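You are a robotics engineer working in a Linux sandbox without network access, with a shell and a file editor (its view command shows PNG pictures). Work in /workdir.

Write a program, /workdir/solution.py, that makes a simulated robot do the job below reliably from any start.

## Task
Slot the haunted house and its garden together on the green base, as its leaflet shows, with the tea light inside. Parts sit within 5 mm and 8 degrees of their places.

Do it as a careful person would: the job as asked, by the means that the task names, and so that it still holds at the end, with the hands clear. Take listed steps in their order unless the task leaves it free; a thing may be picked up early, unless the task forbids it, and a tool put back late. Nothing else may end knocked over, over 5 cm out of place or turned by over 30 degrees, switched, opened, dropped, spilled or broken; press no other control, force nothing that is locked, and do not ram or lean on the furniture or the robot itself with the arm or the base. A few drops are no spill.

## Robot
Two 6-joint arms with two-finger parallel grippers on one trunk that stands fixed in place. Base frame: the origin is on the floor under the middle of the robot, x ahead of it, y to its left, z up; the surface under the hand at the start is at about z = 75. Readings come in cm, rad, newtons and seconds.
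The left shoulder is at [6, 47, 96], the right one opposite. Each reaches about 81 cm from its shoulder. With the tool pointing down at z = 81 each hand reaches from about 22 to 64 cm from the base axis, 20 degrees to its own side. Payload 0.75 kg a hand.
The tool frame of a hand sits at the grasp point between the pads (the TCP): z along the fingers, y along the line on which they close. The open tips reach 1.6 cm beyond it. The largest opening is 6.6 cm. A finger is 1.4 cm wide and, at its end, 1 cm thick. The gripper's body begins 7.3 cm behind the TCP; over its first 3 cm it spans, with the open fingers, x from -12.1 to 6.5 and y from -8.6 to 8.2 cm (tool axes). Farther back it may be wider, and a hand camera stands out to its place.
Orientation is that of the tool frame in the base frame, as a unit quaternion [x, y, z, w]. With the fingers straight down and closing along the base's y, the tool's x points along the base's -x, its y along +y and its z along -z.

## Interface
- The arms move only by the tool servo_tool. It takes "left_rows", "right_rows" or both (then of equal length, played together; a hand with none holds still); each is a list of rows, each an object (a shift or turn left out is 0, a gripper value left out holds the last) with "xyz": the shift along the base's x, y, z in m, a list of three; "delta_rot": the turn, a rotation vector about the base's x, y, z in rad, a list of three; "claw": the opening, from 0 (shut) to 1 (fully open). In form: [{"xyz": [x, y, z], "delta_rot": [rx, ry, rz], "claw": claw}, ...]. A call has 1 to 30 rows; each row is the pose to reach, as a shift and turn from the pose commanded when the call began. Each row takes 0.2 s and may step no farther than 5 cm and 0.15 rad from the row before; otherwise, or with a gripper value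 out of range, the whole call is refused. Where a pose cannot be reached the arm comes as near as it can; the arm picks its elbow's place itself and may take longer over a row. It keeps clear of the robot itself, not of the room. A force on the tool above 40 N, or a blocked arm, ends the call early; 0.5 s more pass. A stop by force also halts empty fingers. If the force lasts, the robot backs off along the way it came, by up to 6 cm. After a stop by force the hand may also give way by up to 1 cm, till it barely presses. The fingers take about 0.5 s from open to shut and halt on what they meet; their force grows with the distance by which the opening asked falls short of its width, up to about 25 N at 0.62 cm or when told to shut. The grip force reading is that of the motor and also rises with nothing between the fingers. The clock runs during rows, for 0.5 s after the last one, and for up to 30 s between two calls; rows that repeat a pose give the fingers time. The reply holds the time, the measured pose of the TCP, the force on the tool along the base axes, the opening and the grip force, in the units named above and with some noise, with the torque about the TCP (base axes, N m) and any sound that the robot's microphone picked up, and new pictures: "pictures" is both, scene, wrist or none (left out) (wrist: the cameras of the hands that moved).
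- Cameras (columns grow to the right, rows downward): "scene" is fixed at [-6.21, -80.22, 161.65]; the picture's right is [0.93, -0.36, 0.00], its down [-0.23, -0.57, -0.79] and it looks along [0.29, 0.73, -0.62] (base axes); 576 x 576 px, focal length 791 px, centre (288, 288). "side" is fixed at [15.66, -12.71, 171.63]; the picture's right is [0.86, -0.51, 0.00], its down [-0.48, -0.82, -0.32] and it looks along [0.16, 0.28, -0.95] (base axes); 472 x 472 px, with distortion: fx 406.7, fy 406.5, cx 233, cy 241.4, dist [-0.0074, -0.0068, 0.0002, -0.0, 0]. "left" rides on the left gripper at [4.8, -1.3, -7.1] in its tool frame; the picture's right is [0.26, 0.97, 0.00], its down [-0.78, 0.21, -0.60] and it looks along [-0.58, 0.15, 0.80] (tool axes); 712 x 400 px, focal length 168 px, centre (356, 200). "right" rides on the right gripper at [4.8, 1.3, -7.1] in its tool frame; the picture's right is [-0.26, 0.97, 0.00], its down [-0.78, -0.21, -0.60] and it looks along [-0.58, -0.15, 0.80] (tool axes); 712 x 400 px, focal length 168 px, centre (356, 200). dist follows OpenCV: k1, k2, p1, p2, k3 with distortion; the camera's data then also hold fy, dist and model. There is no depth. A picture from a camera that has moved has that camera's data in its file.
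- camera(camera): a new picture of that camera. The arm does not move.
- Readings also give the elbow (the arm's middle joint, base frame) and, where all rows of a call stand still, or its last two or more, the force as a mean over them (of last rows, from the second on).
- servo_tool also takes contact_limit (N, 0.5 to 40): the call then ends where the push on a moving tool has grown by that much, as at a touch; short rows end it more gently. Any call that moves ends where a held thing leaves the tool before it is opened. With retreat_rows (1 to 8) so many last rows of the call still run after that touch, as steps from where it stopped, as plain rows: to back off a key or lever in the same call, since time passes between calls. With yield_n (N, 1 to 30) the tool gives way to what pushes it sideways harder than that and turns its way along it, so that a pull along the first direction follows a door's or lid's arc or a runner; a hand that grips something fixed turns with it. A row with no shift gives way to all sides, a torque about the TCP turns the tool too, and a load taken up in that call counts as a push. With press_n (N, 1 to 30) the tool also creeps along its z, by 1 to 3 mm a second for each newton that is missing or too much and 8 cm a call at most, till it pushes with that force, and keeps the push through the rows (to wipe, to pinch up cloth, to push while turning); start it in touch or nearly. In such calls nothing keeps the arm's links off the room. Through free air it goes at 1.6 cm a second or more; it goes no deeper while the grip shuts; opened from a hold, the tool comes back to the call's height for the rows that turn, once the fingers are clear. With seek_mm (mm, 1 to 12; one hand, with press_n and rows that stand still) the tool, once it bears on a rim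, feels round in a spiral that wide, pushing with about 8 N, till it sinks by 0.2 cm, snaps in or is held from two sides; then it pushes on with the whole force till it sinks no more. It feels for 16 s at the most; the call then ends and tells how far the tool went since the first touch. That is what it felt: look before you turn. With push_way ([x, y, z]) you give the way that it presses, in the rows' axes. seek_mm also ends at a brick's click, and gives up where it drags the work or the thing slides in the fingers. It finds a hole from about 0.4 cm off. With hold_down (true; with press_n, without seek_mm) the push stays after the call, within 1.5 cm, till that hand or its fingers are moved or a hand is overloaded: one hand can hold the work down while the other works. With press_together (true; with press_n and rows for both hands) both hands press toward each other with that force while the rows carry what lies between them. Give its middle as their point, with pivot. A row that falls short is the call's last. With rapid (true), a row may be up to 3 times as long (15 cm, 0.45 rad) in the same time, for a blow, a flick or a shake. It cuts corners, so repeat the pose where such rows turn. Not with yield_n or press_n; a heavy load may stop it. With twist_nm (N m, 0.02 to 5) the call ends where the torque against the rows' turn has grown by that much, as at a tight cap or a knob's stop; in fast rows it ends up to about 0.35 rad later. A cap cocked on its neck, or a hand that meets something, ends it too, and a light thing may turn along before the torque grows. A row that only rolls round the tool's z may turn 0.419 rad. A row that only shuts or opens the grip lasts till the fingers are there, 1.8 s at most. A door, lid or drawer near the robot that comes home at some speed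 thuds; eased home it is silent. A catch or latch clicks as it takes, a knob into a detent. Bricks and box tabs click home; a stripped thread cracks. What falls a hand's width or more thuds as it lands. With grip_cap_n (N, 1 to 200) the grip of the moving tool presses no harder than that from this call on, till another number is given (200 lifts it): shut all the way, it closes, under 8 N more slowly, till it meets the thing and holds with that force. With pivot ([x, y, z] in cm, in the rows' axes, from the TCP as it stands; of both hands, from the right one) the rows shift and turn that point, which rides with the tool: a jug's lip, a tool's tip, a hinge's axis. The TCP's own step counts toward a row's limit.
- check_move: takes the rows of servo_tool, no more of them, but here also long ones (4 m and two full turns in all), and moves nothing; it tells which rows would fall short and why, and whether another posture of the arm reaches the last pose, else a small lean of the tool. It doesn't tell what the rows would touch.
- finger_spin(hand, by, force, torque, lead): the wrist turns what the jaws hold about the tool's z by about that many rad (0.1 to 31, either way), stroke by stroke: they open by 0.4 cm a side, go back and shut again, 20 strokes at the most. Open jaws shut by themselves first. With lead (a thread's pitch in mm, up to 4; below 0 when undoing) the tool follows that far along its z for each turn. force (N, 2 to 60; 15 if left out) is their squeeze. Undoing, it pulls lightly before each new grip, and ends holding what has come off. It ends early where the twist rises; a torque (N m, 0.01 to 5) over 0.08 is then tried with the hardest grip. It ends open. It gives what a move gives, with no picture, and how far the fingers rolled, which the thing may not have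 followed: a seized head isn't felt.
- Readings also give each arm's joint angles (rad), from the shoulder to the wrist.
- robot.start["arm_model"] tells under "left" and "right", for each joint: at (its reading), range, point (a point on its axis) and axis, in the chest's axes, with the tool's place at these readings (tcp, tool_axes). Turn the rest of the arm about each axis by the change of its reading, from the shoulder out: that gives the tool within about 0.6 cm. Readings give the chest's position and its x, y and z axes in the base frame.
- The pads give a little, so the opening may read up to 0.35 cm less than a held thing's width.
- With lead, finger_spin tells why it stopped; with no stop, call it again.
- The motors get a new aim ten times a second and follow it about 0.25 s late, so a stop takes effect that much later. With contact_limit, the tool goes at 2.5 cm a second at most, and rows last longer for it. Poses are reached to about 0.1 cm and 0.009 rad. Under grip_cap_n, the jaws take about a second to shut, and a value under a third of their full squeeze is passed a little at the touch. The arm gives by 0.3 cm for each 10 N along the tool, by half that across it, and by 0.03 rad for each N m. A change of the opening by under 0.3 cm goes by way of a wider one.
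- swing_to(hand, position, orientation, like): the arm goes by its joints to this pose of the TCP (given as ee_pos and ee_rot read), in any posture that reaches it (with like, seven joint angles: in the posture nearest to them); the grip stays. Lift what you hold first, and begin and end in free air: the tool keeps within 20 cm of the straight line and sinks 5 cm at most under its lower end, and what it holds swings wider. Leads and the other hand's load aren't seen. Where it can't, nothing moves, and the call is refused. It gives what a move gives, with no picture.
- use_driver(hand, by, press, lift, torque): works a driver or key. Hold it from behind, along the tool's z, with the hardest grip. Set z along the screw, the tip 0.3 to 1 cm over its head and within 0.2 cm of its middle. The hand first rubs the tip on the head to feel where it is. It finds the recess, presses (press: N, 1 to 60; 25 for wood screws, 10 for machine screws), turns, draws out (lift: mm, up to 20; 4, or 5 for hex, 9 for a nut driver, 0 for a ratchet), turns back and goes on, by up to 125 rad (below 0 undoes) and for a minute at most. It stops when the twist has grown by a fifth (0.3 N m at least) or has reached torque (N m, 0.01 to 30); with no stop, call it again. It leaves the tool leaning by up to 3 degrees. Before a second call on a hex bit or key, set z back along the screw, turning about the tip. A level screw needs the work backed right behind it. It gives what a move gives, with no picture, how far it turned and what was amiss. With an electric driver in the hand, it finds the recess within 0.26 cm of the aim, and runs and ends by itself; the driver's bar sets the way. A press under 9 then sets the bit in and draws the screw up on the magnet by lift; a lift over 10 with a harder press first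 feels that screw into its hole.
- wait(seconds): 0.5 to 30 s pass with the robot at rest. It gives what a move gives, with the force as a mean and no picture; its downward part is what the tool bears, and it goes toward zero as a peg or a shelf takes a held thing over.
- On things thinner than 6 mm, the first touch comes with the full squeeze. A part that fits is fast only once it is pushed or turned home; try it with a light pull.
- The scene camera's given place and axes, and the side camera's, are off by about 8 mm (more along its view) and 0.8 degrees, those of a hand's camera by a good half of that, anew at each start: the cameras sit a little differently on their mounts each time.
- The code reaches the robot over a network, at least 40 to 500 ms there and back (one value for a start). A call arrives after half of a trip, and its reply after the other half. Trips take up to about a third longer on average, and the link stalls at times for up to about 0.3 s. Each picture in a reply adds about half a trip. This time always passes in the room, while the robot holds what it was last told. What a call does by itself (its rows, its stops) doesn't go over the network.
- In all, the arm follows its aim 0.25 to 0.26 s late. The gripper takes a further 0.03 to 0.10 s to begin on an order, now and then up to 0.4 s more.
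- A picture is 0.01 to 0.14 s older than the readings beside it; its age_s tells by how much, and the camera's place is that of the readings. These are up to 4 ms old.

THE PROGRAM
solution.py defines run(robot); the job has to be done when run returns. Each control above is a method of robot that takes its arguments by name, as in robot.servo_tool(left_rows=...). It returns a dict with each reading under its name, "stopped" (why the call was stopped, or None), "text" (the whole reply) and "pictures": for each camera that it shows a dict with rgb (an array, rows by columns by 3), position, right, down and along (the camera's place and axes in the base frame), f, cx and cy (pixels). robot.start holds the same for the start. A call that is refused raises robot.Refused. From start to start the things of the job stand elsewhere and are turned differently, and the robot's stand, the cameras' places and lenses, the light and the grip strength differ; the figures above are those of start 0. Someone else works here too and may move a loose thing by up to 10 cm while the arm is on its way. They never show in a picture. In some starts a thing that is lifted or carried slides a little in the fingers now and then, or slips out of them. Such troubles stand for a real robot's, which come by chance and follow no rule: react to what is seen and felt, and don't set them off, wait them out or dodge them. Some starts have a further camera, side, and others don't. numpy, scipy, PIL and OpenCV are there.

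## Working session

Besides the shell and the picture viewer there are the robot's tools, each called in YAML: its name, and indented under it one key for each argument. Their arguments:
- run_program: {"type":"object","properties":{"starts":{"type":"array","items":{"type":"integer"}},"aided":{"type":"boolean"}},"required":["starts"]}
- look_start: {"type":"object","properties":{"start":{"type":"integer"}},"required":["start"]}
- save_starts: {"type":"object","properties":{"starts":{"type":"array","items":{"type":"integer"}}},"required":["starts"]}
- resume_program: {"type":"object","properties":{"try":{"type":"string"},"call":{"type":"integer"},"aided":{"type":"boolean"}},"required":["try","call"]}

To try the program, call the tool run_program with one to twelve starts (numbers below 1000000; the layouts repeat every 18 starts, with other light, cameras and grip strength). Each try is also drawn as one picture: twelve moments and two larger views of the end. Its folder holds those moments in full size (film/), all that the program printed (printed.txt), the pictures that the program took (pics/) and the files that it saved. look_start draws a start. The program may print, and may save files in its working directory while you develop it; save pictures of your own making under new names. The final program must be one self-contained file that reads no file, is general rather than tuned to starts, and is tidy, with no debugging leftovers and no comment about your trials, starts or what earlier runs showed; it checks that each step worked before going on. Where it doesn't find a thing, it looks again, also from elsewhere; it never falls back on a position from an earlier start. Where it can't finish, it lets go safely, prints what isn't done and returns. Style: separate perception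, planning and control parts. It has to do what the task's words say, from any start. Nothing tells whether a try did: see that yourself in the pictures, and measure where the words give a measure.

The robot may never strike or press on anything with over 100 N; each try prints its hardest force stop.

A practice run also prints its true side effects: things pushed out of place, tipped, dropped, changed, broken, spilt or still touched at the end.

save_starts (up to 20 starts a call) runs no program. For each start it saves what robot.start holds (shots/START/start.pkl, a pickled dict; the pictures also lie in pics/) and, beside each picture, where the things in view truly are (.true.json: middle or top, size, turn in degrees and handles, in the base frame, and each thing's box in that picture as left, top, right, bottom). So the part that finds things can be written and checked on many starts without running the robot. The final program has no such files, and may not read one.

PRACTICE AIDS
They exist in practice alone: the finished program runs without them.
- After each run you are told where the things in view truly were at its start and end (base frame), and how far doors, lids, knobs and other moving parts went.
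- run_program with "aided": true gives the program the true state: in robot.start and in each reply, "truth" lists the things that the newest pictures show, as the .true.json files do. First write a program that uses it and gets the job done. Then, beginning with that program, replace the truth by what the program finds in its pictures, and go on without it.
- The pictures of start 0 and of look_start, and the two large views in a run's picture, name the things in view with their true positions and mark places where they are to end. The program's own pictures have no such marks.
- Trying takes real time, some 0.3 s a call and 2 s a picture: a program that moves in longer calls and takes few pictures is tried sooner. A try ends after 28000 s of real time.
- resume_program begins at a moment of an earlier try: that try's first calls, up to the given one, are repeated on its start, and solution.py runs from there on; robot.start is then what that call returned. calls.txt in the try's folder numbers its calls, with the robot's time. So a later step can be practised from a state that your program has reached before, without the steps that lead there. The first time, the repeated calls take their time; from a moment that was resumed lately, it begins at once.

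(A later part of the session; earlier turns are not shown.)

```bash
cd /workdir; cat dev/src/m3*.py
```

```text
# ==================================================================================================
# Planning
# ==================================================================================================

FREE = 2.5
ROOMY, TIGHT = np.array([1.0, 1.3, 1.5]), np.array([0.35, 0.7, 0.5])
STEEPEST = 52.0
UNSTEADY = ("roof", "bat")
TABLE = box(-50, 150, -150, 150, TABLE_Z - 10, TABLE_Z, HIDDEN)
UNSEEN = (box(0, 150, -150, 150, TABLE_Z, TABLE_Z + 13, HIDDEN), box(58, 150, -150, 150, TABLE_Z, 101, HIDDEN))
NEIGHBOURS = box(-20, 30, -60, -17, -BOARD, 3.0, HIDDEN)
GRIP_AXES = pose(yaw=90, roll=180)
HAND_DOWN = pose(yaw=180, roll=180)


class Setback(Exception):
    """A step did not work out, and the part has to be looked at afresh."""


def outline_points(solids, pitch):
    points = np.concatenate([np.r_[solid.corners, solid.edge_point] for solid in solids])
    return points[np.unique(np.round(points / pitch), axis=0, return_index=True)[1]]


FINGER_POINTS = {sign: np.r_[FINGERS[sign][0].corners, outline_points(FINGERS[sign], 1.0)] for sign in (-1, 1)}
PALM_POINTS = {side: outline_points([*PALM, CAMERA_HOUSING[side]], 1.5) for side in SIDES}
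FOREARM_POINTS = outline_points([FOREARM], 3.0)


def other(side):
    return SIDES[1 - SIDES.index(side)]


def reachable(chain, tool):
    """The joints for a tool pose, if they stay off their limits and off a straight elbow or wrist."""
    joints = chain.solve(tool)
    if joints is None or joints[4] < 0.3 or stretch(chain, tool) > 0.98:
        return None
    return joints if within_limits(chain, joints, 0.14) else None


def within_limits(chain, joints, margin):
    return bool((joints > chain.limits[:, 0] + margin).all() and (joints < chain.limits[:, 1] - margin).all())


def stretch(chain, tool):
    """The share of the arm's length that a tool pose takes."""
    length = np.linalg.norm(chain.elbow - chain.shoulder) + np.linalg.norm(chain.wrist - chain.elbow)
    return np.linalg.norm(apply(tool @ inverse(chain.tool), chain.wrist) - chain.shoulder) / length


def from_blocks(blocks, points):
    """The least distance of points from convex blocks, each (frame's inverse, solid, margin)."""
    return min(solid.distance(apply(frame, points)).min() - margin for frame, solid, margin in blocks)


class Obstacles:
    """What one arm has to keep clear of: the ground, the robot's body and the things."""

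    def __init__(self, world, side, without=None, with_other_arm=True):
        self.side, self.chain, self.error = side, world.chains[side], world.error(side)
        self.ground = [(np.eye(4), TABLE, 0.0)]
        self.ground += [(inverse(world.frame(name)), SHAPES[name].solids[0], 0.0)
                        for name in BOARDS if name in world.local]
        self.body = [(np.eye(4), STAND, 0.0)]
        self.body += [(pose(*-chain.shoulder), solid, 0.0) for chain in world.chains.values() for solid in ARM_FOOT]
        self.blocks = [(np.eye(4), solid, 0.0) for solid in UNSEEN]
        if "leaflet" in world.local:
            self.blocks = [(inverse(world.frame("leaflet")), SHAPES["leaflet"].solids[0], 0.0),
                           (inverse(world.frame("garden rack")), NEIGHBOURS, 0.0)]
        clouds = [np.zeros((1, 4))]
        for name in world.things():
            if SHAPES[name].kind != "fixture" and name != without and world.parent[name] != side:
                points = apply(world.frame(name), SHAPES[name].points)
                unsteady = name in UNSTEADY and world.parent[name] == "base" and name != SUPPORT.get(without)
                clouds.append(np.c_[points, np.full(len(points), 0.4 * unsteady)])
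        self.points, self.margins = np.split(np.concatenate(clouds), [3], axis=1)
        self.tree = cKDTree(self.points)
        if with_other_arm:
            self.add_arm(world, other(side))

    def add_arm(self, world, side):
        tool = world.frame(side)
        self.blocks += [(inverse(tool @ local), solid, 0.5) for solid, local in hand_solids(side, world.gaps[side])]
        self.blocks.append((inverse(world.chains[side].forearm(world.true_joints(side))), FOREARM, 1.5))

    def part_clearance(self, name, frame):
        points = apply(frame, SHAPES[name].points[::2])
        return min(from_blocks(self.ground + self.body + self.blocks, points),
                   self.tree.query(points, distance_upper_bound=6)[0].min())

    def from_hand(self, tool, gap, points, margins=0.0):
        """The least distance of points from the hand."""
        points = apply(inverse(tool), points)
        near = (np.abs(points - [-3, 0, -10]) < [14, 13, 16]).all(1)
        points, margins = points[near], np.broadcast_to(margins, near.shape)[near]
        return min((solid.distance(points - local[:3, 3]) - margins).min(initial=np.inf)
                   for solid, local in hand_solids(self.side, gap))

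    def clearances(self, joints, gap):
        """The least distances of hand and forearm from the ground, the body and the things.

        The robot guards its body by its readings, so the hand has to be clear of it by these as well.
        """
        tool = self.chain.forward(joints)
        hand = np.concatenate([PALM_POINTS[self.side]] +
                              [FINGER_POINTS[sign] + [0, sign * gap / 2, 0] for sign in (-1, 1)])
        arm = np.r_[apply(tool, hand), apply(self.chain.forearm(joints), FOREARM_POINTS)]
        body = from_blocks(self.body, arm)
        if body < FREE + 2:
            body = min(body, from_blocks(self.body, apply(self.chain.forward(joints - self.error), hand)))
        things = min(from_blocks(self.blocks, arm), self.from_hand(tool, gap, self.points, self.margins[:, 0]))
        return np.array([from_blocks(self.ground, arm), body, things])

    def clearance(self, joints, gap):
        return self.clearances(joints, gap).min()


class Traveller:
    """Finds ways through free air for one arm and what it holds."""

    def __init__(self, world, side, gap=None, with_other_arm=True):
        self.chain, self.start = world.chains[side], world.true_joints(side)
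        self.gap = max(world.gaps[side], gap or 0)
        self.obstacles = Obstacles(world, side, with_other_arm=with_other_arm)
        self.load = world.held(side)
        self.grip = world.local.get(self.load)

    def clearance(self, joints):
        least = self.obstacles.clearance(joints, self.gap)
        if self.load:
            least = min(least, self.obstacles.part_clearance(self.load, self.chain.forward(joints) @ self.grip))
        return least

    def raised(self, tool, height, slant=0.0):
        """The joints for a pose this much higher, drawn towards the shoulder where the reach is short."""
        inward = unit((self.chain.shoulder - tool[:3, 3]) * [1, 1, 0])
        for draw in (0, 0.05, 0.12, 0.25, 0.5, 1.0):
            lifted = moved(tool, height * (UP + slant + draw * inward))
            if stretch(self.chain, lifted) < 0.986 - 0.0012 * min(height, 10):
                joints = self.chain.solve(lifted)
                if joints is not None and within_limits(self.chain, joints, 0.1):
                    return joints
        return None

    def slant(self, tool):
        """The sideways shift for each cm of height with which hand and load rise most freely from a pose."""
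        def crowding(slant):
            rises = [self.raised(tool, height, slant) for height in (1, 2, 3, 4.5, 6, 8)]
            return sum(9 if joints is None else max(1.8 - self.clearance(joints), 0) ** 2 for joints in rises)

        backwards = tool[:3, 2] / tool[2, 2] - UP
        return min((0 * backwards, backwards / 2, backwards), key=crowding)

    def free_above(self, tool, least=0.0, slant=0.0):
        """The joints for the lowest pose above a tool pose that lies in free air, or else the freest."""
        best = (-np.inf, None)
        for height in np.arange(least, least + 17, 1.0):
            joints = self.raised(tool, height, slant)
            if joints is not None:
                best = max(best, (min(self.clearance(joints), FREE), joints), key=lambda entry: entry[0])
                if best[0] >= FREE:
                    break
        return best[1]

    def _is_clear(self, stations, needed):
        for start, end in zip(stations, stations[1:]):
            count = int(np.abs((end - start) * [60, 60, 45, 25, 25, 12]).max() / 1.5) + 2
            shares = np.random.default_rng(0).permutation(np.linspace(0, 1, count))
            if any(self.clearance(start + share * (end - start)) < needed for share in shares):
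                return False
        return True

    def route(self, goal):
        """Stations in joint space that lead to the goal, by way of higher poses or a detour if need be."""
        needed = min(FREE - 0.5, self.clearance(self.start) - 0.3, self.clearance(goal) - 0.3)
        draws = np.random.default_rng(0).standard_normal((16, 6)) * [0.3, 0.2, 0.3, 0.3, 0.3, 0.3]
        high = [0.5, 0, 0, 0.5, 0.5, 0.5] * (self.start + goal) + [0, -0.3, 1.7, 0, 0, 0]
        detours = [[parking(self.chain)], *([joints] for joints in high + draws
                                            if joints[4] > 0.3 and within_limits(self.chain, joints, 0.14))]
        for between, height in itertools.product([[], *detours], (0, 92, 97, 102, 108, 114)):
            tops = [self.raised(tool, height - tool[2, 3]) if height > (tool := self.chain.forward(end))[2, 3]
                    else end for end in (self.start, goal)]
            if all(top is not None for top in tops):
                stations = [self.start, tops[0], *between, tops[1], goal]
                if self._is_clear(stations, needed):
                    return stations[1:]
        return None


def parking(chain):
    """The joints at which an arm is out of the other's way."""
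    return chain.solve(moved(HAND_DOWN, chain.shoulder + [24, -np.sign(chain.shoulder[1]) * 8, 10]))


@dataclass
class Place:
    """A pose for a part, given in a parent, and the heights over it at which the part enters a guide."""

    parent: str
    local: np.ndarray
    entries: tuple = (0.0,)
    final: bool = False

    def frame(self, world):
        return world.frame(self.parent) @ self.local


def final_place(name):
    parent = SUPPORT.get(name, "base")
    local = inverse(STEPS.get(parent, np.eye(4))) @ STEPS[name]
    return Place(parent, local, ENTRIES.get(name, (TAB_DEPTH,)), True)


class Descent:
    """The way of a held part down to a place: at a slant while it is high, and then straight.

    `aside` shifts the aim across the part.
    """

    def __init__(self, world, name, place):
        self.world, self.name, self.place = world, name, place
        self.side, self.grip = world.parent[name], world.local[name]
        self.clear, self.slant, self.aside = place.entries[0] + 1.0, 0.0, 0.0
        traveller = Traveller(world, self.side, with_other_arm=False)
        self.slant = traveller.slant(self.tool(self.clear))
        self.top = traveller.free_above(self.tool(self.clear), 1, self.slant)

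    def tool(self, height):
        """The tool's pose that has the part this high over its place."""
        shift = height * UP + max(height - self.clear, 0) * self.slant
        frame = moved(self.place.frame(self.world) @ pose(x=self.aside), shift)
        return frame @ inverse(self.world.local[self.name])

    def joints(self, height):
        joints = self.world.chains[self.side].solve(self.tool(height))
        if joints is None:
            raise Setback("the place is out of reach")
        return joints

    def height(self):
        return self.world.frame(self.name)[2, 3] - self.place.frame(self.world)[2, 3]

    def foot(self):
        """The part's lowest end in the tool frame."""
        return self.world.local[self.name] @ pose(z=SHAPES[self.name].foot[1])


def pad(name):
    """The point of the tool that comes to a part's hold."""
    return TIP - 0.5 * SHAPES[name].round * UP


def hold_of(name, grip):
    _, y, z = apply(grip, pad(name))
    holds = SHAPES[name].waists if edgewise(name, grip) else SHAPES[name].pinches
    return min(holds, key=lambda hold: np.hypot(hold.y - y, hold.z - z))


def opening(name, grip, releasing=False):
    """The gap with which the fingers come to a part, or leave it."""
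    width = hold_of(name, grip).width
    return min(MAX_GAP, width + ((1.8, 1.1) if width > PLY else (1.6, 0.8))[releasing])


@functools.cache
def grips(name, fallen):
    """The ways to take a part, each as a grip and a cost.

    A plate that lies flat is taken by its edges, with the lower corner of the slanting finger tips.
    """
    shape = SHAPES[name]
    if shape.kind == "plate" and fallen:
        return [(pose(0, hold.y, hold.z, pitch=sign * slope, roll=180) @
                 pose(*-TIP - [sign * 0.49 * (slope != 90), 0, 0]), hold.cost)
                for hold in shape.waists for sign in (-1, 1) for slope in (33, 39, 45, 51, 57, 72, 90, 108, 126)]
    limit = 162 if shape.kind == "pumpkin" or fallen else 45
    return [(pose(0, hold.y, hold.z, pitch=twist, roll=tilt) @ GRIP_AXES @ pose(*-pad(name)),
             hold.cost + abs(twist) / 4)
            for hold in shape.pinches for twist in ((0, -22, 22, -44, 44) if shape.kind == "pumpkin" else (0,))
            for tilt in range(-limit, limit + 1, 18 if twist else 9)]


def spins(name):
    """The turns about its own z that leave a part as it is."""
    return [pose(yaw=yaw) for yaw in range(0, 360, 15 if SHAPES[name].round else 180)]


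def levelled(name, frame):
    """The pose of a round part, spun so that its y is level."""
    rise = frame[2, :2]
    if SHAPES[name].round and np.linalg.norm(rise) > 0.2:
        return frame @ pose(yaw=np.degrees(np.arctan2(rise[1], rise[0])))
    return frame


class Handling:
    """Rates the ways in which the arms can take a part from a pose or leave it there."""

    def __init__(self, world, name, frame, taking):
        self.name, self.frame, self.chains = name, levelled(name, frame), world.chains
        self.taking = taking
        self.obstacles = {side: Obstacles(world, side, name, with_other_arm=False) for side in SIDES}
        self.own = apply(self.frame, SHAPES[name].points)
        self.spun, self.reached, self.rated = self.frame @ np.array(spins(name)), {}, {}

    def postures(self, side, grip):
        """The spins at which an arm reaches a grip, each with a cost that leaves out the obstacles."""
        chain, key = self.chains[side], (side, grip.tobytes())
        if key not in self.reached:
            tools, found = self.spun @ grip, []
            leans = np.degrees(np.arccos(np.clip(-tools[:, 2, 2], -1, 1)))
            for index in np.flatnonzero((leans < STEEPEST) & (np.abs(tools[:, 2, 1]) < 0.4)):
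                tool = tools[index]
                if (joints := reachable(chain, tool)) is not None:
                    strains = [leans[index] / 25, tool[2, 1] / 0.12, joints[5] / 3.5,
                               max(stretch(chain, tool) - 0.94, 0) / 0.03, max(0.7 - joints[4], 0) / 0.3]
                    found.append((np.square(strains).sum(), joints, self.spun[index]))
            self.reached[key] = sorted(found, key=lambda entry: entry[0])
        return self.reached[key]

    def best(self, side, grip):
        """The least cost of a grip, and the part's pose with the spin that gives it."""
        key, best = (side, grip.tobytes()), (np.inf, None)
        if key not in self.rated:
            for cost, joints, frame in self.postures(side, grip):
                if cost < best[0]:
                    cost += self._crowding(side, joints, frame, grip, best[0] - cost)
                    best = min(best, (cost, frame), key=lambda entry: entry[0])
            self.rated[key] = best
        return self.rated[key]

    def _crowding(self, side, joints, frame, grip, bound):
        """The cost of the tightest spots on the way straight up from a grip."""
        obstacles, least, cost = self.obstacles[side], np.full(3, np.inf), 0.0
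        tool, gap = frame @ grip, opening(self.name, grip, not self.taking)
        away = -tool[:3, 2] if edgewise(self.name, grip) else UP
        for height in (0, 1.5, 3.5, 6, 9):
            joints = self.chains[side].solve(moved(tool, height * UP)) if height else joints
            if joints is None:
                return cost if height > 6 else np.inf
            least = np.minimum(least, obstacles.clearances(joints, gap))
            if least.min() < -0.1 or obstacles.from_hand(moved(tool, height * away), gap, self.own) < 0.03:
                return np.inf
            cost = ([2, 8, 5] * np.maximum(ROOMY - least, 0) ** 2 + 30 * np.maximum(TIGHT - least, 0)).sum()
            if cost > bound:
                break
        return cost


def best_leg(source, target, choices, limit=np.inf):
    """The cheapest of the (side, grip, cost) choices that suits both ends, as (cost, side, grip).

    Where none is cheaper than the limit, that is returned, with no side and no grip.
    """
    ends, bounds, best = [end for end in (source, target) if end], [], (limit, None, None)
    for side, grip, cost in choices:
        if cost < limit and all(end.postures(side, grip) for end in ends):
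            bounds.append((cost + sum(end.postures(side, grip)[0][0] for end in ends), side, grip, cost))
    for bound, side, grip, cost in sorted(bounds, key=lambda entry: entry[0]):
        if bound < best[0]:
            for end in ends:
                cost += end.best(side, grip)[0] if cost < best[0] else 0
            best = min(best, (cost, side, grip), key=lambda entry: entry[0])
    return best


def spare_slots(world, name):
    """Free slots or holes of the base in which a part can stand for a while."""
    shape = SHAPES[name]
    half, lowest = shape.foot
    places = {"plate": [Place("base", pose(x, y, -TAB_DEPTH - lowest), (TAB_DEPTH,))
                        for x, y, length in sorted(SLOTS["base"], key=lambda slot: -slot[2]) if length >= half],
              "pumpkin": [Place("base", pose(x, y), (PEG,)) for x, y in HOLES["base"]]}.get(shape.kind, [])
    obstacles = Obstacles(world, SIDES[0], name, with_other_arm=False)
    return [place for place in places
            if obstacles.tree.query(apply(place.frame(world), shape.points))[0].min() > 0.8]


def spare_ground(world, name, boards=BOARDS, most=5):
    """Free, even spots on the boards where a part can lie for a while."""
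    shape, found = SHAPES[name], []
    obstacles = Obstacles(world, SIDES[0], name, with_other_arm=False)
    support = 2.0 if shape.round else shape.radius - 1.5
    for board in boards:
        half_x, half_y = SHAPES[board].corners.max(0)[:2] - support - 0.5
        pits = [(x, y + along) for x, y, half in SLOTS[board] for along in np.linspace(-half, half, 7)]
        pits += [*HOLES[board], *([(3, 0), *arc(3, 0, 2)] if board == "base" else [])]
        for spot in itertools.product(np.arange(-half_x, half_x, 1.0), np.arange(-half_y, half_y, 1.0)):
            centre = apply(world.frame(board), [*spot, 1.5])
            room = obstacles.tree.query(centre)[0] - shape.radius
            if room > 2.4 and (not shape.round or np.linalg.norm(np.subtract(pits, spot), axis=1).min() > 1.9):
                far = max(np.linalg.norm(centre - world.chains[side].shoulder) for side in SIDES)
                found.append((far - 2 * min(room, 5), board, spot, centre))
    kept = []
    for _, board, spot, centre in sorted(found, key=lambda entry: entry[0]):
        if len(kept) < most and all(np.linalg.norm(centre - entry[2]) > 6 for entry in kept):
            kept.append((board, spot, centre))
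    tips = {"pumpkin": shape.rests[1:], "plate": (90,)}.get(shape.kind, shape.rests[:1 + tipped(world.frame(name))])
    rests = [(tip, yaw) for tip in tips for yaw in (range(0, 360, 90) if tip else (0,))]
    return [Place(board, pose(*spot) @ resting(shape, *rest)) for board, spot, _ in kept for rest in rests]


@dataclass
class Transfer:
    """One arm takes a part from `source` with a grip and leaves it at a place."""

    cost: float
    side: str
    grip: np.ndarray
    source: np.ndarray
    place: Place


RELAY_COST = 7.0
STRANDED = 40.0


def built_up(world, name):
    """A copy of the world in which the steps before that of a part are done."""
    later = world.copy()
    for part in itertools.takewhile(lambda part: part != name, STEPS):
        later.put(part, "base", STEPS[part], SEATED)
    return later


def plan_transfer(world, name, failed=(), later=None):
    """The next move of a part: to its final place or, where no grip serves both ends, to a spare one.

    Grips like the `failed` (side, grip) cost more. Given a `later` world, the part is set aside on a rack.
    """
    def surcharge(side, grip):
        return 3 * sum(side == hand and np.abs(to_twist(inverse(grip) @ tried) / spread(1, 12)).max() < 1
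                       for hand, tried in failed)

    def choices(frame):
        return [(side, grip, cost + surcharge(side, grip)) for side in SIDES for grip, cost in grips(name, tipped(frame))]

    def stops():
        if not later:
            yield from ((place, RELAY_COST) for place in spare_slots(world, name))
        if SHAPES[name].kind != "plate" or tipped(world.frame(name)):
            yield from ((place, RELAY_COST + 4) for place in spare_ground(world, name, BOARDS[bool(later):]))

    holder = world.parent[name] if world.parent[name] in SIDES else None
    first = [(holder, inverse(world.local[name]), 0)] if holder else choices(world.frame(name))
    source = None if holder else Handling(world, name, world.frame(name), True)
    final = final_place(name)
    goal = Handling(later or world, name, final.frame(later or world), False)
    best = (np.inf,) * 5 if later else (*best_leg(source, goal, first), goal, final)
    for place, detour in stops():
        if best[0] < detour + 4:
            break
        stop = Handling(world, name, place.frame(world), True)
        cost, side, grip = best_leg(source, stop, first, best[0] - detour - 2)
        if side and (holder or mismatch(SHAPES[name], stop.frame, source.frame) > 1):
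            onward = Handling(later, name, place.frame(world), True) if later else stop
            second = choices(onward.frame)
            from_above = [(hand, way, price + angle_between(way[:3, 2], -UP) / 3) for hand, way, price in second]
            rest, last, _ = best_leg(onward, goal, second, best[0] - detour - cost)
            cost += detour + (rest if last else STRANDED + best_leg(onward, None, from_above)[0])
            best = min(best, (cost, side, grip, stop, place), key=lambda option: option[0])
    cost, side, grip, target, place = best
    if not np.isfinite(cost):
        return None
    local = inverse(world.frame(place.parent)) @ target.best(side, grip)[1]
    return Transfer(cost, side, grip, source and source.best(side, grip)[1], replace(place, local=local))


def hemmed_in(world, name):
    """Whether a part had better be set aside before the others go up round it."""
    later = built_up(world, name)
    left = plan_transfer(later, name)
    if left and left.cost < 25:
        return False
    aside = plan_transfer(world, name, later=later)
    return bool(aside) and (not left or aside.cost + 5 < left.cost)


def sight_line(side):
    """A frame at a hand's camera whose z points at the part of the picture that the fingers leave free."""
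    return pose(*CAMERA_MOUNT[side][:3, 3], pitch=-12)


def viewpoints(world, side, target, obstacles, elevations=(25, 42, 60), distances=(17, 22, 29)):
    """For each direction, the nearest reachable and free pose from which a camera looks at a point."""
    for elevation, azimuth in itertools.product(elevations, range(0, 360, 30)):
        for distance, spin in itertools.product(distances, (180, 0, 90, -90)):
            sight = pose(*target, yaw=azimuth, pitch=-90 - elevation) @ pose(z=-distance, yaw=spin)
            tool = sight @ inverse(sight_line(side))
            joints = reachable(world.chains[side], tool)
            if (joints is not None and abs(joints[3]) < 1.4 and stretch(world.chains[side], tool) < 0.96 and
                    obstacles.clearance(joints, MAX_GAP) > FREE + 0.7):
                yield joints
                break


def blur_left(world, side, joints, name):
    """How uncertain a part's corners would still be after a look from these joints."""
    twin = world.supposing(side, joints)
    twin.gaps[side] = MAX_GAP
    edges = visible_edges(twin, View(twin, side), name)
    weight = edges.weight * np.where(edges.known.all(1), 1, 0.5)
    weight *= min(1.0, INDEPENDENT_EDGES / (weight.sum() + 1e-9))
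    shape = SHAPES[name]
    carry = adjoint(pose(*shape.centre))
    prior = carry @ np.diag(spread((0.3 if shape.round else 0.1, 0.3, 0.3), 4) ** 2) @ carry.T
    after = np.linalg.inv(np.linalg.inv(prior) + (edges.rows.T * weight) @ edges.rows / EDGE_NOISE ** 2)
    corners = shape.corners * [0, 0, 1] if shape.round else shape.corners
    pull = np.concatenate([np.broadcast_to(np.eye(3), (len(corners), 3, 3)), -skew(corners)], axis=2)
    return np.sqrt(np.einsum("nij,jk,nik->", pull, after, pull) / len(corners))


def best_viewpoints(world, side, name, obstacles):
    """Joints from which an arm can look at a part, the most telling first."""
    target, now = world.centre(name), world.true_joints(side)
    found = list(viewpoints(world, side, target, obstacles))
    if world.gaps[side] > MAX_GAP - 0.5 and obstacles.clearance(now, MAX_GAP) > FREE:
        found.append(now)
    return sorted(found, key=lambda joints: blur_left(world, side, joints, name) + 0.008 * np.abs(joints - now).max())


def search_viewpoint(world, side, spot, taken, distances):
    """Joints from which an arm looks closely down at a spot, away from the camera places already taken."""
    chain, now = world.chains[side], world.true_joints(side)

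    def cost(joints):
        camera = apply(chain.forward(joints), CAMERA_MOUNT[side][:3, 3])
        apart = min([np.linalg.norm(camera - place) for place in taken] + [14])
        return np.abs(joints - now).max() - apart / 3 + np.linalg.norm(camera - spot) / 3

    obstacles = Obstacles(world, side, with_other_arm=False)
    return min(viewpoints(world, side, spot, obstacles, (45, 60, 75), distances), key=cost, default=None)
```

```bash
cd /workdir; cat dev/src/m4*.py
```

```text
# ==================================================================================================
# Control
# ==================================================================================================

DEAD_BAND = np.array([4.6, 13.0, 6.2, 2.6, 2.3, 5.3]) / 1000
SCATTER = np.array([2.2, 2.5, 3.0, 2.2, 2.6, 3.2]) / 1000
ENCODER_STEP = 0.00153
ROW_SHIFT, ROW_TURN, ROWS_PER_CALL = 3.5, 0.125, 21
STIFFNESS = 12.0
HARDEST_PUSH = 13.0


class Arms:
    """Moves the arms through joint angles, and takes up the play of each joint as it reverses.

    `aim` holds the readings at which an arm would rest if nothing touched it, and `play` how far each
    joint's command stands off that.
    """

    def __init__(self, robot, world):
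        self.robot, self.world, self.reply = robot, world, robot.start
        self.aim = dict(world.joints)
        self.play = {side: np.zeros(6) for side in SIDES}

    def _call(self, **arguments):
        try:
            self.reply = self.robot.servo_tool(**arguments)
        except self.robot.Refused as refusal:
            raise Setback(f"a move was refused ({refusal})") from refusal
        self.world.read(self.reply)
        return self.reply

    def pictures(self, sides):
        """Views of the hands' cameras, with the arms at rest."""
        reply = self._call(pictures="wrist", **{side + "_rows": [{"xyz": [0, 0, 0]}] for side in sides})
        self.world.age()
        return [View(self.world, side, reply["pictures"][side]) for side in sides]

    def push(self, side):
        """The force in N with which a hand presses down, the joints' friction included."""
        return self.reply[side + "_wrist_force"][2]

    def grip(self, side, gap):
        self._call(**{side + "_rows": [{"xyz": [0, 0, 0], "claw": gap / MAX_GAP}] * 2})

    def _send(self, side, commands, gap=None, **options):
        """Plays commanded joints, from the present ones on. Returns whether nothing stopped the arm."""
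        chain, tools = self.world.chains[side], []
        for last, command in zip(commands, commands[1:]):
            step = to_twist(inverse(chain.forward(last)) @ chain.forward(command))
            count = int(max(np.linalg.norm(step[:3]) / 4.2, np.linalg.norm(step[3:]) / 0.14)) + 1
            tools += [chain.forward(joints) for joints in np.linspace(last, command, count + 1)[1:]]
        origin = chain.forward(commands[0])
        for first in range(0, len(tools), ROWS_PER_CALL):
            batch = tools[first:first + ROWS_PER_CALL]
            rows = [{"xyz": list((tool - origin)[:3, 3] / 100),
                     "delta_rot": list(to_twist(tool @ inverse(origin))[3:])} for tool in batch]
            if gap is not None:
                rows[0]["claw"] = gap / MAX_GAP
            if self._call(**{side + "_rows": rows}, **options)["stopped"]:
                return False
            origin = batch[-1]
        return True

    def follow(self, side, path, gap=None, pressing=False, **options):
        """Takes an arm through true joints, one for each row. Returns whether nothing stopped it.

        When pressing, the arm is taken to stand off its aim by contact rather than by friction.
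        """
        before, play = self.world.joints[side], self.play[side]
        aim = self.aim[side] if pressing else before
        commands = [aim + play]
        for joints in path - self.world.error(side):
            moving = np.abs(joints - aim) > 0.45 * ENCODER_STEP
            play = np.where(moving, np.sign(joints - aim) * DEAD_BAND, play)
            aim = np.where(moving, joints, aim)
            commands.append(aim + play)
        done = self._send(side, commands, gap, **options)
        after = self.world.joints[side]
        if not pressing:
            stuck = np.abs(after - before) < 1.5 * ENCODER_STEP
            play = np.where(stuck, np.clip(commands[-1] - after, -DEAD_BAND, DEAD_BAND), play)
        self.aim[side] = aim if pressing and done and "short by" not in self.reply["text"] else after
        self.play[side] = play if done else np.zeros(6)
        return done

    def relax(self, side):
        """Takes the push off an arm, so that nothing springs when the fingers open."""
        self._send(side, [self.aim[side] + self.play[side], self.world.joints[side]])
        self.aim[side], self.play[side] = self.world.joints[side], np.zeros(6)

    def travel(self, side, stations, gap=None):
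        """Goes through stations in joint space at an even pace, and ends gently."""
        chain, last, path = self.world.chains[side], self.world.true_joints(side), []
        for station in stations:
            tools = [chain.forward(joints) for joints in np.linspace(last, station, 25)]
            steps = np.array([to_twist(inverse(first) @ second) for first, second in zip(tools, tools[1:])])
            rows = 24 * (np.linalg.norm(steps.reshape(-1, 2, 3), axis=2) / [ROW_SHIFT, ROW_TURN]).max()
            if rows > 0.02:
                path += list(np.linspace(last, station, int(rows) + 2)[1:])
            last = station
        path = path or [last]
        if len(path) > 2:
            path.insert(-1, 0.3 * path[-2] + 0.7 * path[-1])
        for rows in (path, [last]):
            if not self.follow(side, rows, gap):
                break
            if (miss := np.linalg.norm(self.miss(side, chain.forward(last))[:3])) < 2.5 or miss > 5:
                return miss < 2.5
        return False

    def line(self, side, tool, pace=1.0, pressing=False, **options):
        """Moves the tool straight to a pose, by `pace` cm a row."""
        chain = self.world.chains[side]
        start = chain.forward(self.aim[side] + self.world.error(side)) if pressing else self.world.frame(side)
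        step = to_twist(inverse(start) @ tool)
        count = int(max(np.linalg.norm(step[:3]) / pace, np.linalg.norm(step[3:]) / 0.06)) + 1
        path = [chain.solve(start @ from_twist(step * share)) for share in np.linspace(0, 1, count + 1)[1:]]
        return all(joints is not None for joints in path) and self.follow(side, path, None, pressing, **options)

    def touch_down(self, side, most, force):
        """Lowers the tool in short steps, by so much at most, till it presses with about this force."""
        start = self.world.frame(side)
        for depth in np.arange(0.2, most + 0.1, 0.2):
            if self.push(side) < force:
                self.line(side, moved(start, -depth * UP), pressing=True)

    def draw_out(self, side, height):
        """Lifts what a hand grips and, if it sticks, rocks it to and fro. Returns whether it came free."""
        start = self.world.frame(side)
        for aside in (0, 0.4, -0.4, 0.8, -0.8):
            self.line(side, moved(start, height * UP + aside * start[:3, 1]), 0.4, pressing=True)
            if self.push(side) > -HARDEST_PUSH + 4 or self.world.frame(side)[2, 3] > start[2, 3] + 0.7 * height:
                return True
        self.relax(side)
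        return False

    def miss(self, side, tool, about=np.eye(4)):
        """The twist that is left to a tool pose, in a frame that rides with the tool."""
        return to_twist(inverse(self.world.frame(side) @ about) @ tool @ about)

    def dip(self, side, depth, **options):
        """Lowers the tool by the shoulder alone, so that no other joint adds its scatter."""
        return self.follow(side, [self.world.chains[side].swung(self.world.true_joints(side), -depth)], **options)

    def _correction(self, side, miss, effect):
        """The turns that best remove a miss, given that each joint that moves adds some scatter."""
        options = []
        for chosen in itertools.product((0, 1), repeat=6):
            used = effect * chosen
            turns = np.linalg.solve(used.T @ used + np.eye(6) / 0.15 ** 2, used.T @ miss)
            scatter = SCATTER * np.where(turns * self.play[side] < 0, 1.4, 1)
            options.append((((used @ turns - miss) ** 2).sum() + ((used * scatter) ** 2).sum(), turns))
        return min(options, key=lambda option: option[0])[1]

    def settle(self, side, tool, about, tolerance, tries=4, dipping=False):
        """Corrects by the joint readings. Returns the miss that is left, in units of the tolerance.

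        Before dipping, a miss along the arc of the shoulder counts by its height alone.
        """
        world = self.world
        for attempt in range(tries + 1):
            miss, scale = self.miss(side, tool, about), np.diag(1 / tolerance)
            effect = adjoint(inverse(world.frame(side) @ about)) @ world.chains[side].twists(world.true_joints(side))
            if dipping:
                scale[:, 2] -= (np.arange(6) != 2) * effect[:, 1] / effect[2, 1] / tolerance
            left = np.abs(scale @ miss).max()
            if attempt and self.push(side) > HARDEST_PUSH:
                self.relax(side)
                return np.inf
            if left < 1 or attempt == tries:
                return left
            if np.linalg.norm(miss[:3]) > 0.8 or np.linalg.norm(miss[3:]) > 0.1:
                self.line(side, tool, 0.7)
            else:
                turns = self._correction(side, scale @ miss, scale @ effect)
                if not turns.any():
                    return left
                self.follow(side, [world.true_joints(side) + turns])
```

```bash
cd /workdir; cat dev/src/m5*.py
```

```text
# ==================================================================================================
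# The job
# ==================================================================================================

LEAFLET_BY_RACK = pose(15.8, 24.1, -BOARD)
PUMPKINS = ("first pumpkin", "second pumpkin")
LOOSE = ("roof", "tea light", *PUMPKINS)
UNDER_ROOF = tuple(STEPS)[:5]
ATTEMPTS = 8

AT_TIPS = pose(*TIP)
GRASP_TOLERANCE = spread((0.2, 0.12, 0.15), (1.5, 3, 1.5))
PLATE_TOLERANCE = spread((0.07, 0.12, 0.22), (1.2, 1.5, 1.0))
ROUND_TOLERANCE = spread((0.08, 0.08, 0.22), (2.5, 2.5, 30))
HOVER = 0.5
FEELING, SEATING = 8.0, 12.0


def deviation(name, first, second):
    """The distance in cm and the angle in degrees between two poses of a part, apart from its symmetry."""
    shape = SHAPES[name]
    distance = np.linalg.norm(apply(first, shape.centre) - apply(second, shape.centre))
    if shape.round:
        return distance, angle_between(first[:3, 2], second[:3, 2])
    return distance, min(np.degrees(np.linalg.norm(to_twist(inverse(first @ spin) @ second)[3:]))
                         for spin in spins(name))


def spans(name, grip, gap):
    """Whether shut fingers stand far enough apart to hold a part."""
    return gap > max(hold_of(name, grip).width - 0.9, 0.07)


class Job:
    """Puts the kit together, part by part, and checks each move in the pictures of both hands."""

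    def __init__(self, robot):
        self.world = World(robot.start)
        self.arms = Arms(robot, self.world)
        self.views, self.sightings = [], {}
        self.stations, self.failed = {name: [] for name in SHAPES}, []

    # ---- Looking -----------------------------------------------------------------------------

    def look(self, *sides, focus=None):
        """Takes pictures and updates the world from them, also for what was moved, the part in focus last."""
        world = self.world
        self.views, self.sightings = self.arms.pictures(sides), {name: [] for name in [*SHAPES, *SIDES]}
        for view in self.views:
            track(world, view, view.side)
        if "base" in world.local:
            self.sightings["base"] = track_base(world, self.views)
        for view in self.views:
            for name in [*world.things(), other(view.side)]:
                if name not in (focus, "base") and world.parent.get(name) not in SIDES:
                    self.sightings[name].append(track(world, view, name))
        for name in ("base", *LOOSE):
            seen = pooled(self.sightings[name])
            if seen.amount > 12 * SHAPES[name].radius and seen.share < 0.33 and world.parent[name] is None:
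                find(world, self.views, name, world.centre(name), least=CLEAR)
        if focus:
            self.sightings[focus] = [track(world, view, focus) for view in self.views]

    def confirm(self, name):
        """Whether the newest views show a thing. One that they don't show clearly is sought in them anew."""
        world, sightings = self.world, self.sightings[name]
        if any(sighting.clear for sighting in sightings):
            return True
        least = max([0.45] + [sighting.share for sighting in sightings if sighting])
        guess = world.parent[name], world.local[name]
        return find(world, self.views, name, world.centre(name), [guess], least) or any(sightings)

    def look_at_load(self, name, *sides):
        """Measures how a part sits in the fingers."""
        self.check_load(name)
        self.look(*sides)
        return measure_grip(self.world, self.views, name)

    def overhead(self, side, x, y, height=104.0):
        """Takes a hand high above a spot, or as near to it as the arm reaches."""
        chain, spot = self.world.chains[side], np.array([x, y, height])
        while (joints := reachable(chain, moved(HAND_DOWN, spot))) is None:
            spot += 0.08 * (chain.forward(parking(chain))[:3, 3] - spot)
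        self.go(side, joints, MAX_GAP)

    def survey(self):
        """Finds the boards, the leaflet and the loose parts, and calibrates the arms on the way."""
        world, views = self.world, []
        for spots in (((31, 26), (31, -16)), ((44, 24), (46, -14)), ((38, 12), (36, -28)), ((30, 40), (36, -4))):
            for side, spot in reversed(list(zip(SIDES, spots))):
                self.overhead(side, *spot)
            self.look(*SIDES)
            views += self.views
            for name in BOARDS:
                if name not in world.local:
                    find(world, views[-4:], name)
            if all(name in world.local for name in BOARDS) and len(views) > 2:
                break
        else:
            raise Setback("the base and the racks were not all found")
        world.put("leaflet", None, world.frame("garden rack") @ LEAFLET_BY_RACK, spread((0.5, 0.5, 0.05), (0.1, 0.3, 0.7)))
        for view in views:
            track(world, view, "leaflet")
        for name in LOOSE:
            find(world, views[-4:], name)
        for name in LOOSE:
            if name not in world.local:
                self.search(name)
            elif name in PUMPKINS:
                self.search(name, world.centre(name))

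    def views_of(self, spot, distances):
        """Looks at a spot from two sides with a free hand."""
        world, views = self.world, []
        free = [side for side in SIDES if not world.held(side)]
        for side in sorted(free * 2, key=lambda side: np.linalg.norm(world.chains[side].shoulder - spot)):
            taken = [world.frame(eye(view.side), view)[:3, 3] for view in views]
            if len(views) < 2 and (joints := search_viewpoint(world, side, spot, taken, distances)) is not None:
                self.go(side, joints, MAX_GAP)
                self.look(side)
                views += self.views
        return views

    def guesses(self, name):
        """The (parent, pose) at which a thing is believed to be, or was lately."""
        world = self.world
        present = [(world.parent[name], world.local[name])] if name in world.local else []
        return [*present, *self.stations[name][-2:], *([RACKED[name]] if name in RACKED else [])]

    def inspect(self, name, spot):
        """Whether a close look shows a thing near a spot."""
        views = self.views_of(spot, (15, 19, 26) if SHAPES[name].radius < 4 else (24, 29))
        return bool(views) and find(self.world, views, name, spot, self.guesses(name))

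    def search(self, name, last=None):
        """Looks for a thing where it last was, and then all over the bench. Returns whether it is found.

        What is seen from afar has to pass a close look, or else it is noted as a decoy.
        """
        world, decoys = self.world, []
        spots = [apply(world.frame(board), (x, y, 0)) for board, x, y in (
            ("base", 12, 2), ("garden rack", -12, 0), ("garden rack", 9, -8), ("garden rack", 12, 12),
            ("garden rack", -8, -10), ("wall rack", 9, -6), ("base", -6, 0), ("wall rack", -9, 0))]
        if last is not None:
            if self.inspect(name, last):
                return True
            decoys.append(last)
            spots.sort(key=lambda spot: np.linalg.norm((spot - last)[:2]))
        for spot in spots:
            views = self.views_of(spot, (24, 29))
            while views and len(decoys) < 6 and find(world, views, name, None, self.guesses(name), decoys=decoys):
                seen = world.centre(name)
                if self.inspect(name, seen):
                    return True
                decoys.append(seen)
        return False

    # ---- Moving ------------------------------------------------------------------------------

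    def go(self, side, joints, gap=None):
        """Takes an arm through free air to these joints; the other arm makes way if it has to."""
        world = self.world
        if joints is None:
            raise Setback("the place is out of reach")
        traveller = Traveller(world, side, gap)
        unhindered = Traveller(world, side, gap, with_other_arm=False).clearance(joints)
        stations = traveller.route(joints) if traveller.clearance(joints) >= min(unhindered, FREE) else None
        if stations is None:
            self.send_off(other(side))
            stations = Traveller(world, side, gap).route(joints)
        if stations is None or not self.arms.travel(side, stations, gap):
            raise Setback("the arm did not get through")

    def park(self, side):
        """Takes an arm out of the other's way. Returns whether it got there."""
        stations = Traveller(self.world, side).route(parking(self.world.chains[side]))
        return stations is not None and self.arms.travel(side, stations)

    def send_off(self, side):
        """Parks an arm, after the other one if that hems it in."""
        if not self.park(side) and not (self.park(other(side)) and self.park(side)):
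            raise Setback("the arm could not make way")

    def make_room(self, side, tool):
        """Sends the other arm off if it is near a pose that this one is about to take."""
        world, joints = self.world, self.world.chains[side].solve(tool)
        if joints is None:
            raise Setback("the place is out of reach")
        obstacles = Obstacles(world.supposing(side, joints), other(side))
        if obstacles.clearance(world.true_joints(other(side)), world.gaps[other(side)]) < FREE - 0.5:
            self.send_off(other(side))

    def withdraw(self, side, least=0.0, slanting=False):
        """Lifts a hand into free air, straight up or slanting away from what is near."""
        world = self.world
        start, traveller = world.frame(side), Traveller(world, side, with_other_arm=False)
        joints = traveller.free_above(start, least, traveller.slant(start) if slanting else 0)
        if joints is not None:
            top = world.chains[side].forward(joints)
            if top[2, 3] - start[2, 3] > 0.2:
                self.arms.line(side, top)

    def in_fingers(self, name):
        side = self.world.parent[name]
        return side in SIDES and spans(name, inverse(self.world.local[name]), self.world.gaps[side])

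    def check_load(self, name):
        if not self.in_fingers(name):
            raise Setback("it is not in the fingers")

    # ---- Taking ------------------------------------------------------------------------------

    def take(self, name, transfer):
        """Brings the fingers round a part, shuts them and lifts it clear."""
        world, arms, side = self.world, self.arms, transfer.side
        source, centre = world.frame(name), world.centre(name)
        planned, gap = transfer.source @ transfer.grip, opening(name, transfer.grip)

        def tool():
            if SHAPES[name].round:
                return moved(planned, world.centre(name) - centre)
            return world.frame(name) @ inverse(source) @ planned

        def watch_part():
            if world.parent[name] is None:
                lay(world, name, world.frame(name), 0.2, 2)
            self.look(side, focus=name)
            if not self.confirm(name):
                raise Setback("it is not where it was")
            distance, angle = deviation(name, world.frame(name), source)
            if distance > 1.0 or angle > 14:
                raise Setback("it lies otherwise than it did")

        self.make_room(side, planned)
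        self.go(side, Traveller(world, side, gap, False).free_above(planned, 2), gap)
        watch_part()
        top = apply(world.frame(name), SHAPES[name].corners)[:, 2].max() - apply(tool(), TIP)[2]
        arms.settle(side, moved(tool(), (top + 0.6) * UP), AT_TIPS, 2 * GRASP_TOLERANCE, 3)
        if not arms.line(side, tool(), 0.5, contact_limit=15):
            raise Setback("the fingers met something")
        if world.parent[name] is None:
            watch_part()
        if arms.settle(side, tool(), AT_TIPS, GRASP_TOLERANCE) > 3:
            raise Setback("the fingers did not get round it")
        self.stations[name].append((world.parent[name], world.local[name]))
        if edgewise(name, transfer.grip):
            arms.touch_down(side, 0.6, FEELING - 2)
        arms.grip(side, 0)
        if not spans(name, transfer.grip, world.gaps[side]) or world.gaps[side] > hold_of(name, transfer.grip).width + 0.5:
            arms.grip(side, gap)
            raise Setback("the fingers did not shut on it")
        arms.relax(side)
        self.enter_grip(name, side)
        if not arms.draw_out(side, 1.6):
            arms.grip(side, gap)
            world.put(name, *self.stations[name][-1], spread(0.2, 2))
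            raise Setback("it sticks")
        self.withdraw(side)

    def enter_grip(self, name, side):
        """Notes that the fingers hold a part, which they have drawn into their middle."""
        world = self.world
        world.attach(name, side)
        hold = hold_of(name, inverse(world.local[name]))
        world.local[name] = moved(world.local[name], [0, -apply(world.local[name], (0, hold.y, hold.z))[1], 0])
        world.loosen(name, spread((0.1, 0.04, 0.1), (1.5, 3, 1.5)), pinch_frame(world, name))

    # ---- Putting -----------------------------------------------------------------------------

    def put(self, name, place):
        """Carries the held part to a place, feels it in and lets it go."""
        way = Descent(self.world, name, place)
        self.make_room(way.side, way.tool(0))
        self.go(way.side, way.top)
        self.check_load(name)
        self.watch(way)
        for entry, floor in zip(place.entries, [*(entry + 1.0 for entry in place.entries[1:]), None]):
            self.thread(way, entry, floor)
        if place.final and name in UNSTEADY:
            self.true_up(way)
        self.release(name, way.side, place)

    def watch(self, way):
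        """Brings the other hand's camera to where it sees a held part above its entry."""
        world, helper = self.world, other(way.side)
        twins = [world.supposing(way.side, way.joints(height)) for height in (way.place.entries[0] + HOVER, 0)]
        obstacles = Obstacles(world, helper)
        for twin in twins:
            obstacles.add_arm(twin, way.side)
        for joints in best_viewpoints(twins[0], helper, way.name, obstacles)[:4]:
            stations = Traveller(world, helper, MAX_GAP).route(joints)
            if stations is not None and self.arms.travel(helper, stations, MAX_GAP):
                return
        if not self.park(helper):
            raise Setback("the other arm could not make way")

    def thread(self, way, entry, floor):
        """Takes the part through an entry, down to a height or else home. After a miss it aims anew."""
        world, arms = self.world, self.arms
        for attempt, aside in enumerate((0, 0, 0.17, -0.17)):
            way.aside = aside
            self.line_up(way, entry)
            self.enter(way, entry)
            self.lower(way, floor, FEELING + attempt)
            way.aside = 0.0
            if way.height() < floor + 0.4 if floor else self.sits(way):
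                return
            arms.relax(way.side)
            arms.line(way.side, moved(world.frame(way.side), (entry + 1.0 - way.height()) * UP), 0.5)
        raise Setback("it does not go in")

    def line_up(self, way, entry):
        """Brings the part to just above an entry, by turns of looking and correcting."""
        world, arms, name, side, place = self.world, self.arms, way.name, way.side, way.place
        tolerance = (ROUND_TOLERANCE if SHAPES[name].round else PLATE_TOLERANCE) * (1 if entry else 2)
        board, before, chain = "base" if place.final else place.parent, place.frame(world), world.chains[side]
        for attempt in range(5):
            if not self.look_at_load(name, *([side] if attempt % 2 else [other(side), side])) and attempt > 1:
                raise Setback("it is not seen in the fingers")
            if entry == place.entries[0] and deviation(name, world.local[name], way.grip)[1] > 12:
                raise Setback("it has turned in the fingers")
            if not self.confirm(board):
                self.withdraw(side)
                self.search(board, world.centre(board))
                raise Setback("its place was not seen")
            if np.linalg.norm((place.frame(world) - before)[:3, 3]) > 1.5:
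                raise Setback("its place has moved")
            aim = chain.forward(chain.swung(way.joints(entry), HOVER))
            miss = arms.miss(side, aim, way.foot())
            if np.linalg.norm(miss[:2]) > 0.7 or np.abs(miss / tolerance)[3:].max() > 4:
                arms.settle(side, way.tool(max(way.height(), entry + 1.0)), way.foot(), 3 * tolerance, 2)
            left = arms.settle(side, aim, way.foot(), tolerance, 5, entry > 0)
            if left < 1.5 and np.abs(miss / tolerance).max() < 4:
                return

    def enter(self, way, entry):
        """Dips the part to the level of an entry and, unless it is in, takes out the drift of the dip."""
        arms, side = self.arms, way.side
        for _ in range(3):
            above = way.height() - entry
            if above < 0.2 or not arms.dip(side, above + 0.1, contact_limit=8):
                break
        if entry and way.height() > entry - 0.3 and arms.push(side) < FEELING - 2:
            inward = unit((self.world.chains[side].shoulder - self.world.centre(way.name)) * [1, 1, 0])
            window = spread((0.13, 0.13 if SHAPES[way.name].round else 0.19, 0.25), (4, 4, 3))
            arms.settle(side, moved(way.tool(way.height()), 0.05 * inward), way.foot(), window, 4)

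    def lower(self, way, floor, force):
        """Lowers the part in short steps till it is at a height, or resists with about this force."""
        arms, side = self.arms, way.side
        start, top = self.world.frame(side), way.height()
        height, aimed, progress = top, top, 1.0
        while height > (floor + 0.25 if floor else -0.8) and height - aimed < 1.2:
            seating = way.name not in UNSTEADY and height < min(0.45, way.place.entries[-1] / 2)
            step = ((SEATING if seating else force) - arms.push(side)) / STIFFNESS
            if step < 0.15 and progress < 0.1:
                return
            aimed -= np.clip(step, 0.15, 0.45)
            free = arms.line(side, moved(start, (aimed - top) * UP), 0.45, True, contact_limit=15)
            self.check_load(way.name)
            height, progress = way.height(), height - way.height()
            if not free:
                return

    def sits(self, way):
        """Whether the held part is home. The push may have shifted the base and the parts near it a little."""
        world, name = self.world, way.name
        world.loosen("base", spread((0.05, 0.05, 0.005), (0.01, 0.01, 0.2)))
        for part in contents(world, "base"):
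            if np.linalg.norm(world.centre(part) - world.centre(name)) < 9:
                world.loosen(part, JOSTLED)
        self.look_at_load(name, other(way.side), way.side)
        home, shape = way.place.frame(world), SHAPES[name]
        distance, angle = deviation(name, world.frame(name), home)
        across = apply(inverse(home) @ world.frame(name), (0, 0, shape.foot[1] / 2))[0] * (shape.kind == "plate")
        return way.height() < 0.3 and distance < 0.65 and abs(across) < 0.3 and angle < (14 if shape.round else 8)

    def true_up(self, way):
        """Draws the roof, or the bat and the roof with it, to the middle of the play along the ridge."""
        world, arms, name, side = self.world, self.arms, way.name, way.side
        for _ in range(3):
            middle = apply(world.frame("base") @ STEPS[name], SHAPES[name].centre)
            ridge = world.frame("base")[:3, 0]
            miss = (middle - world.centre(name)) @ ridge
            if abs(miss) < 0.17:
                return
            arms.relax(side)
            arms.settle(side, moved(world.frame(side), miss * ridge + 0.05 * UP), AT_TIPS, spread(0.11, 2), 3)
            if "roof" in contents(world, "base"):
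                world.loosen("roof", 2 * JOSTLED)
            self.look_at_load(name, other(side), side)

    def release(self, name, side, place):
        """Opens the fingers, draws them off and checks that the part stays."""
        world, arms = self.world, self.arms
        board = "base" if place.final else place.parent
        seat = world.within(place.parent, board) @ place.local
        self.stations[name].append((board, seat))
        arms.relax(side)
        arms.grip(side, opening(name, inverse(world.local[name]), releasing=True))
        world.put(name, board, seat, spread(0.15, 4 if SHAPES[name].round else 2))
        self.withdraw(side, 1.0, slanting=True)
        self.look(other(side), side, focus=name)
        if not self.confirm(name):
            raise Setback("it did not stay where it was put")
        if place.final and self.in_place(name):
            world.put(name, board, seat if SHAPES[name].round else world.within(name, board), SEATED)

    # ---- The steps ---------------------------------------------------------------------------

    def in_place(self, name):
        if name not in self.world.local or self.world.parent[name] in SIDES:
            return False
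        distance, angle = deviation(name, self.world.within(name, "base"), STEPS[name])
        return distance < 0.46 and angle < (20 if name in PUMPKINS else 7.5)

    def advance(self, name, aside=False):
        """Moves a part one leg on: to its place, to where it can be gripped anew, or aside."""
        world = self.world
        if world.parent[name] not in SIDES:
            transfer = plan_transfer(world, name, self.failed, aside and built_up(world, name))
            if transfer is None:
                raise Setback("no grip was found for it")
            self.failed.append((transfer.side, transfer.grip))
            self.take(name, transfer)
        self.look_at_load(name, world.parent[name])
        transfer = plan_transfer(world, name, (), aside and built_up(world, name))
        if transfer is None:
            raise Setback("no way was found to put it down")
        self.put(name, transfer.place)
        self.failed.clear()

    def recover(self, name):
        """Lifts the hands clear and finds out where a part is. Returns whether that is known."""
        world, last = self.world, None
        held = name in world.local and self.in_fingers(name)
        if name in world.local:
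            last = world.centre(name)
            if world.parent[name] in SIDES and not held:
                last[2] = ground(world, last)[0]
                world.forget(name)
        for side in SIDES:
            self.withdraw(side)
        return held or self.search(name, last) or self.search(name)

    def fit(self, name, unsure=False, aside=False):
        """Takes a part to its place or aside, and starts afresh after a setback. Returns whether it got there."""
        self.failed.clear()
        for _ in range(ATTEMPTS):
            try:
                if (unsure or name not in self.world.local or name in PUMPKINS) and not self.recover(name):
                    print(f"{name}: it was not found")
                    break
                if not self.in_place(name):
                    self.advance(name, aside)
                if aside or self.in_place(name):
                    return True
                unsure = False
            except Setback as setback:
                print(f"{name}: {setback}")
                unsure = True
        self.let_go(name)
        return False

    def review(self, names):
        """Looks at the house from several sides. Returns those of the parts that don't show in their places.

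        The roof hides much of the walls, and bears witness for them by sitting right.
        """
        world, sightings, taken = self.world, {name: [] for name in names}, []
        for side in SIDES * 2:
            joints = search_viewpoint(world, side, apply(world.frame("base"), (0, 0, 5)), taken, (22, 27))
            if joints is not None:
                self.go(side, joints, MAX_GAP)
                self.look(side)
                taken.append(world.frame(eye(side))[:3, 3])
                for name in names:
                    sightings[name] += self.sightings[name]
        shown = [name for name in names if any(sightings[name]) and self.in_place(name)]
        hidden = UNDER_ROOF if "roof" in shown else ("tea light",)
        return [name for name in names if name not in (*shown, *hidden)]

    def pair_pumpkins(self):
        """Gives the left hole to the pumpkin that lies nearer to the left arm."""
        world = self.world
        if all(name in world.local for name in PUMPKINS):
            first, second = (np.linalg.norm(world.centre(name) - world.chains["left"].shoulder) for name in PUMPKINS)
            if second < first:
                world.swap(*PUMPKINS)

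    def let_go(self, name):
        """Sets a part that is still held down on a free spot."""
        world, arms = self.world, self.arms
        if name in world.local and (side := world.parent[name]) in SIDES:
            with contextlib.suppress(Setback):
                for place in spare_ground(world, name, most=1)[:1]:
                    spot = moved(world.frame(side), place.frame(world)[:3, 3] - world.frame(name)[:3, 3])
                    self.go(side, Traveller(world, side, with_other_arm=False).free_above(spot, 2))
            lowest = apply(world.frame(name), SHAPES[name].corners)[:, 2].min()
            arms.line(side, moved(world.frame(side), (TABLE_Z - lowest) * UP), 0.5, contact_limit=8)
            arms.grip(side, opening(name, inverse(world.local[name]), releasing=True))
            world.attach(name, None)
            self.withdraw(side, 1.0)

    def run(self):
        world, done = self.world, []
        try:
            self.survey()
            self.pair_pumpkins()
            for name in PUMPKINS:
                if name in world.local and hemmed_in(world, name):
                    self.fit(name, aside=True)
            for name in STEPS:
                if NEEDS.get(name) in (None, *done) and self.fit(name):
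                    done.append(name)
            for name in self.review(done):
                print(f"{name}: it does not show in its place")
                done.remove(name)
                if NEEDS.get(name) in (None, *done) and self.fit(name, unsure=True):
                    done.append(name)
            for side in SIDES:
                self.send_off(side)
        except Setback as setback:
            print(setback)
        left = [name for name in STEPS if name not in done]
        print("Not done: " + ", ".join(left) if left else "All parts are in their places.")


def run(robot):
    Job(robot).run()
```

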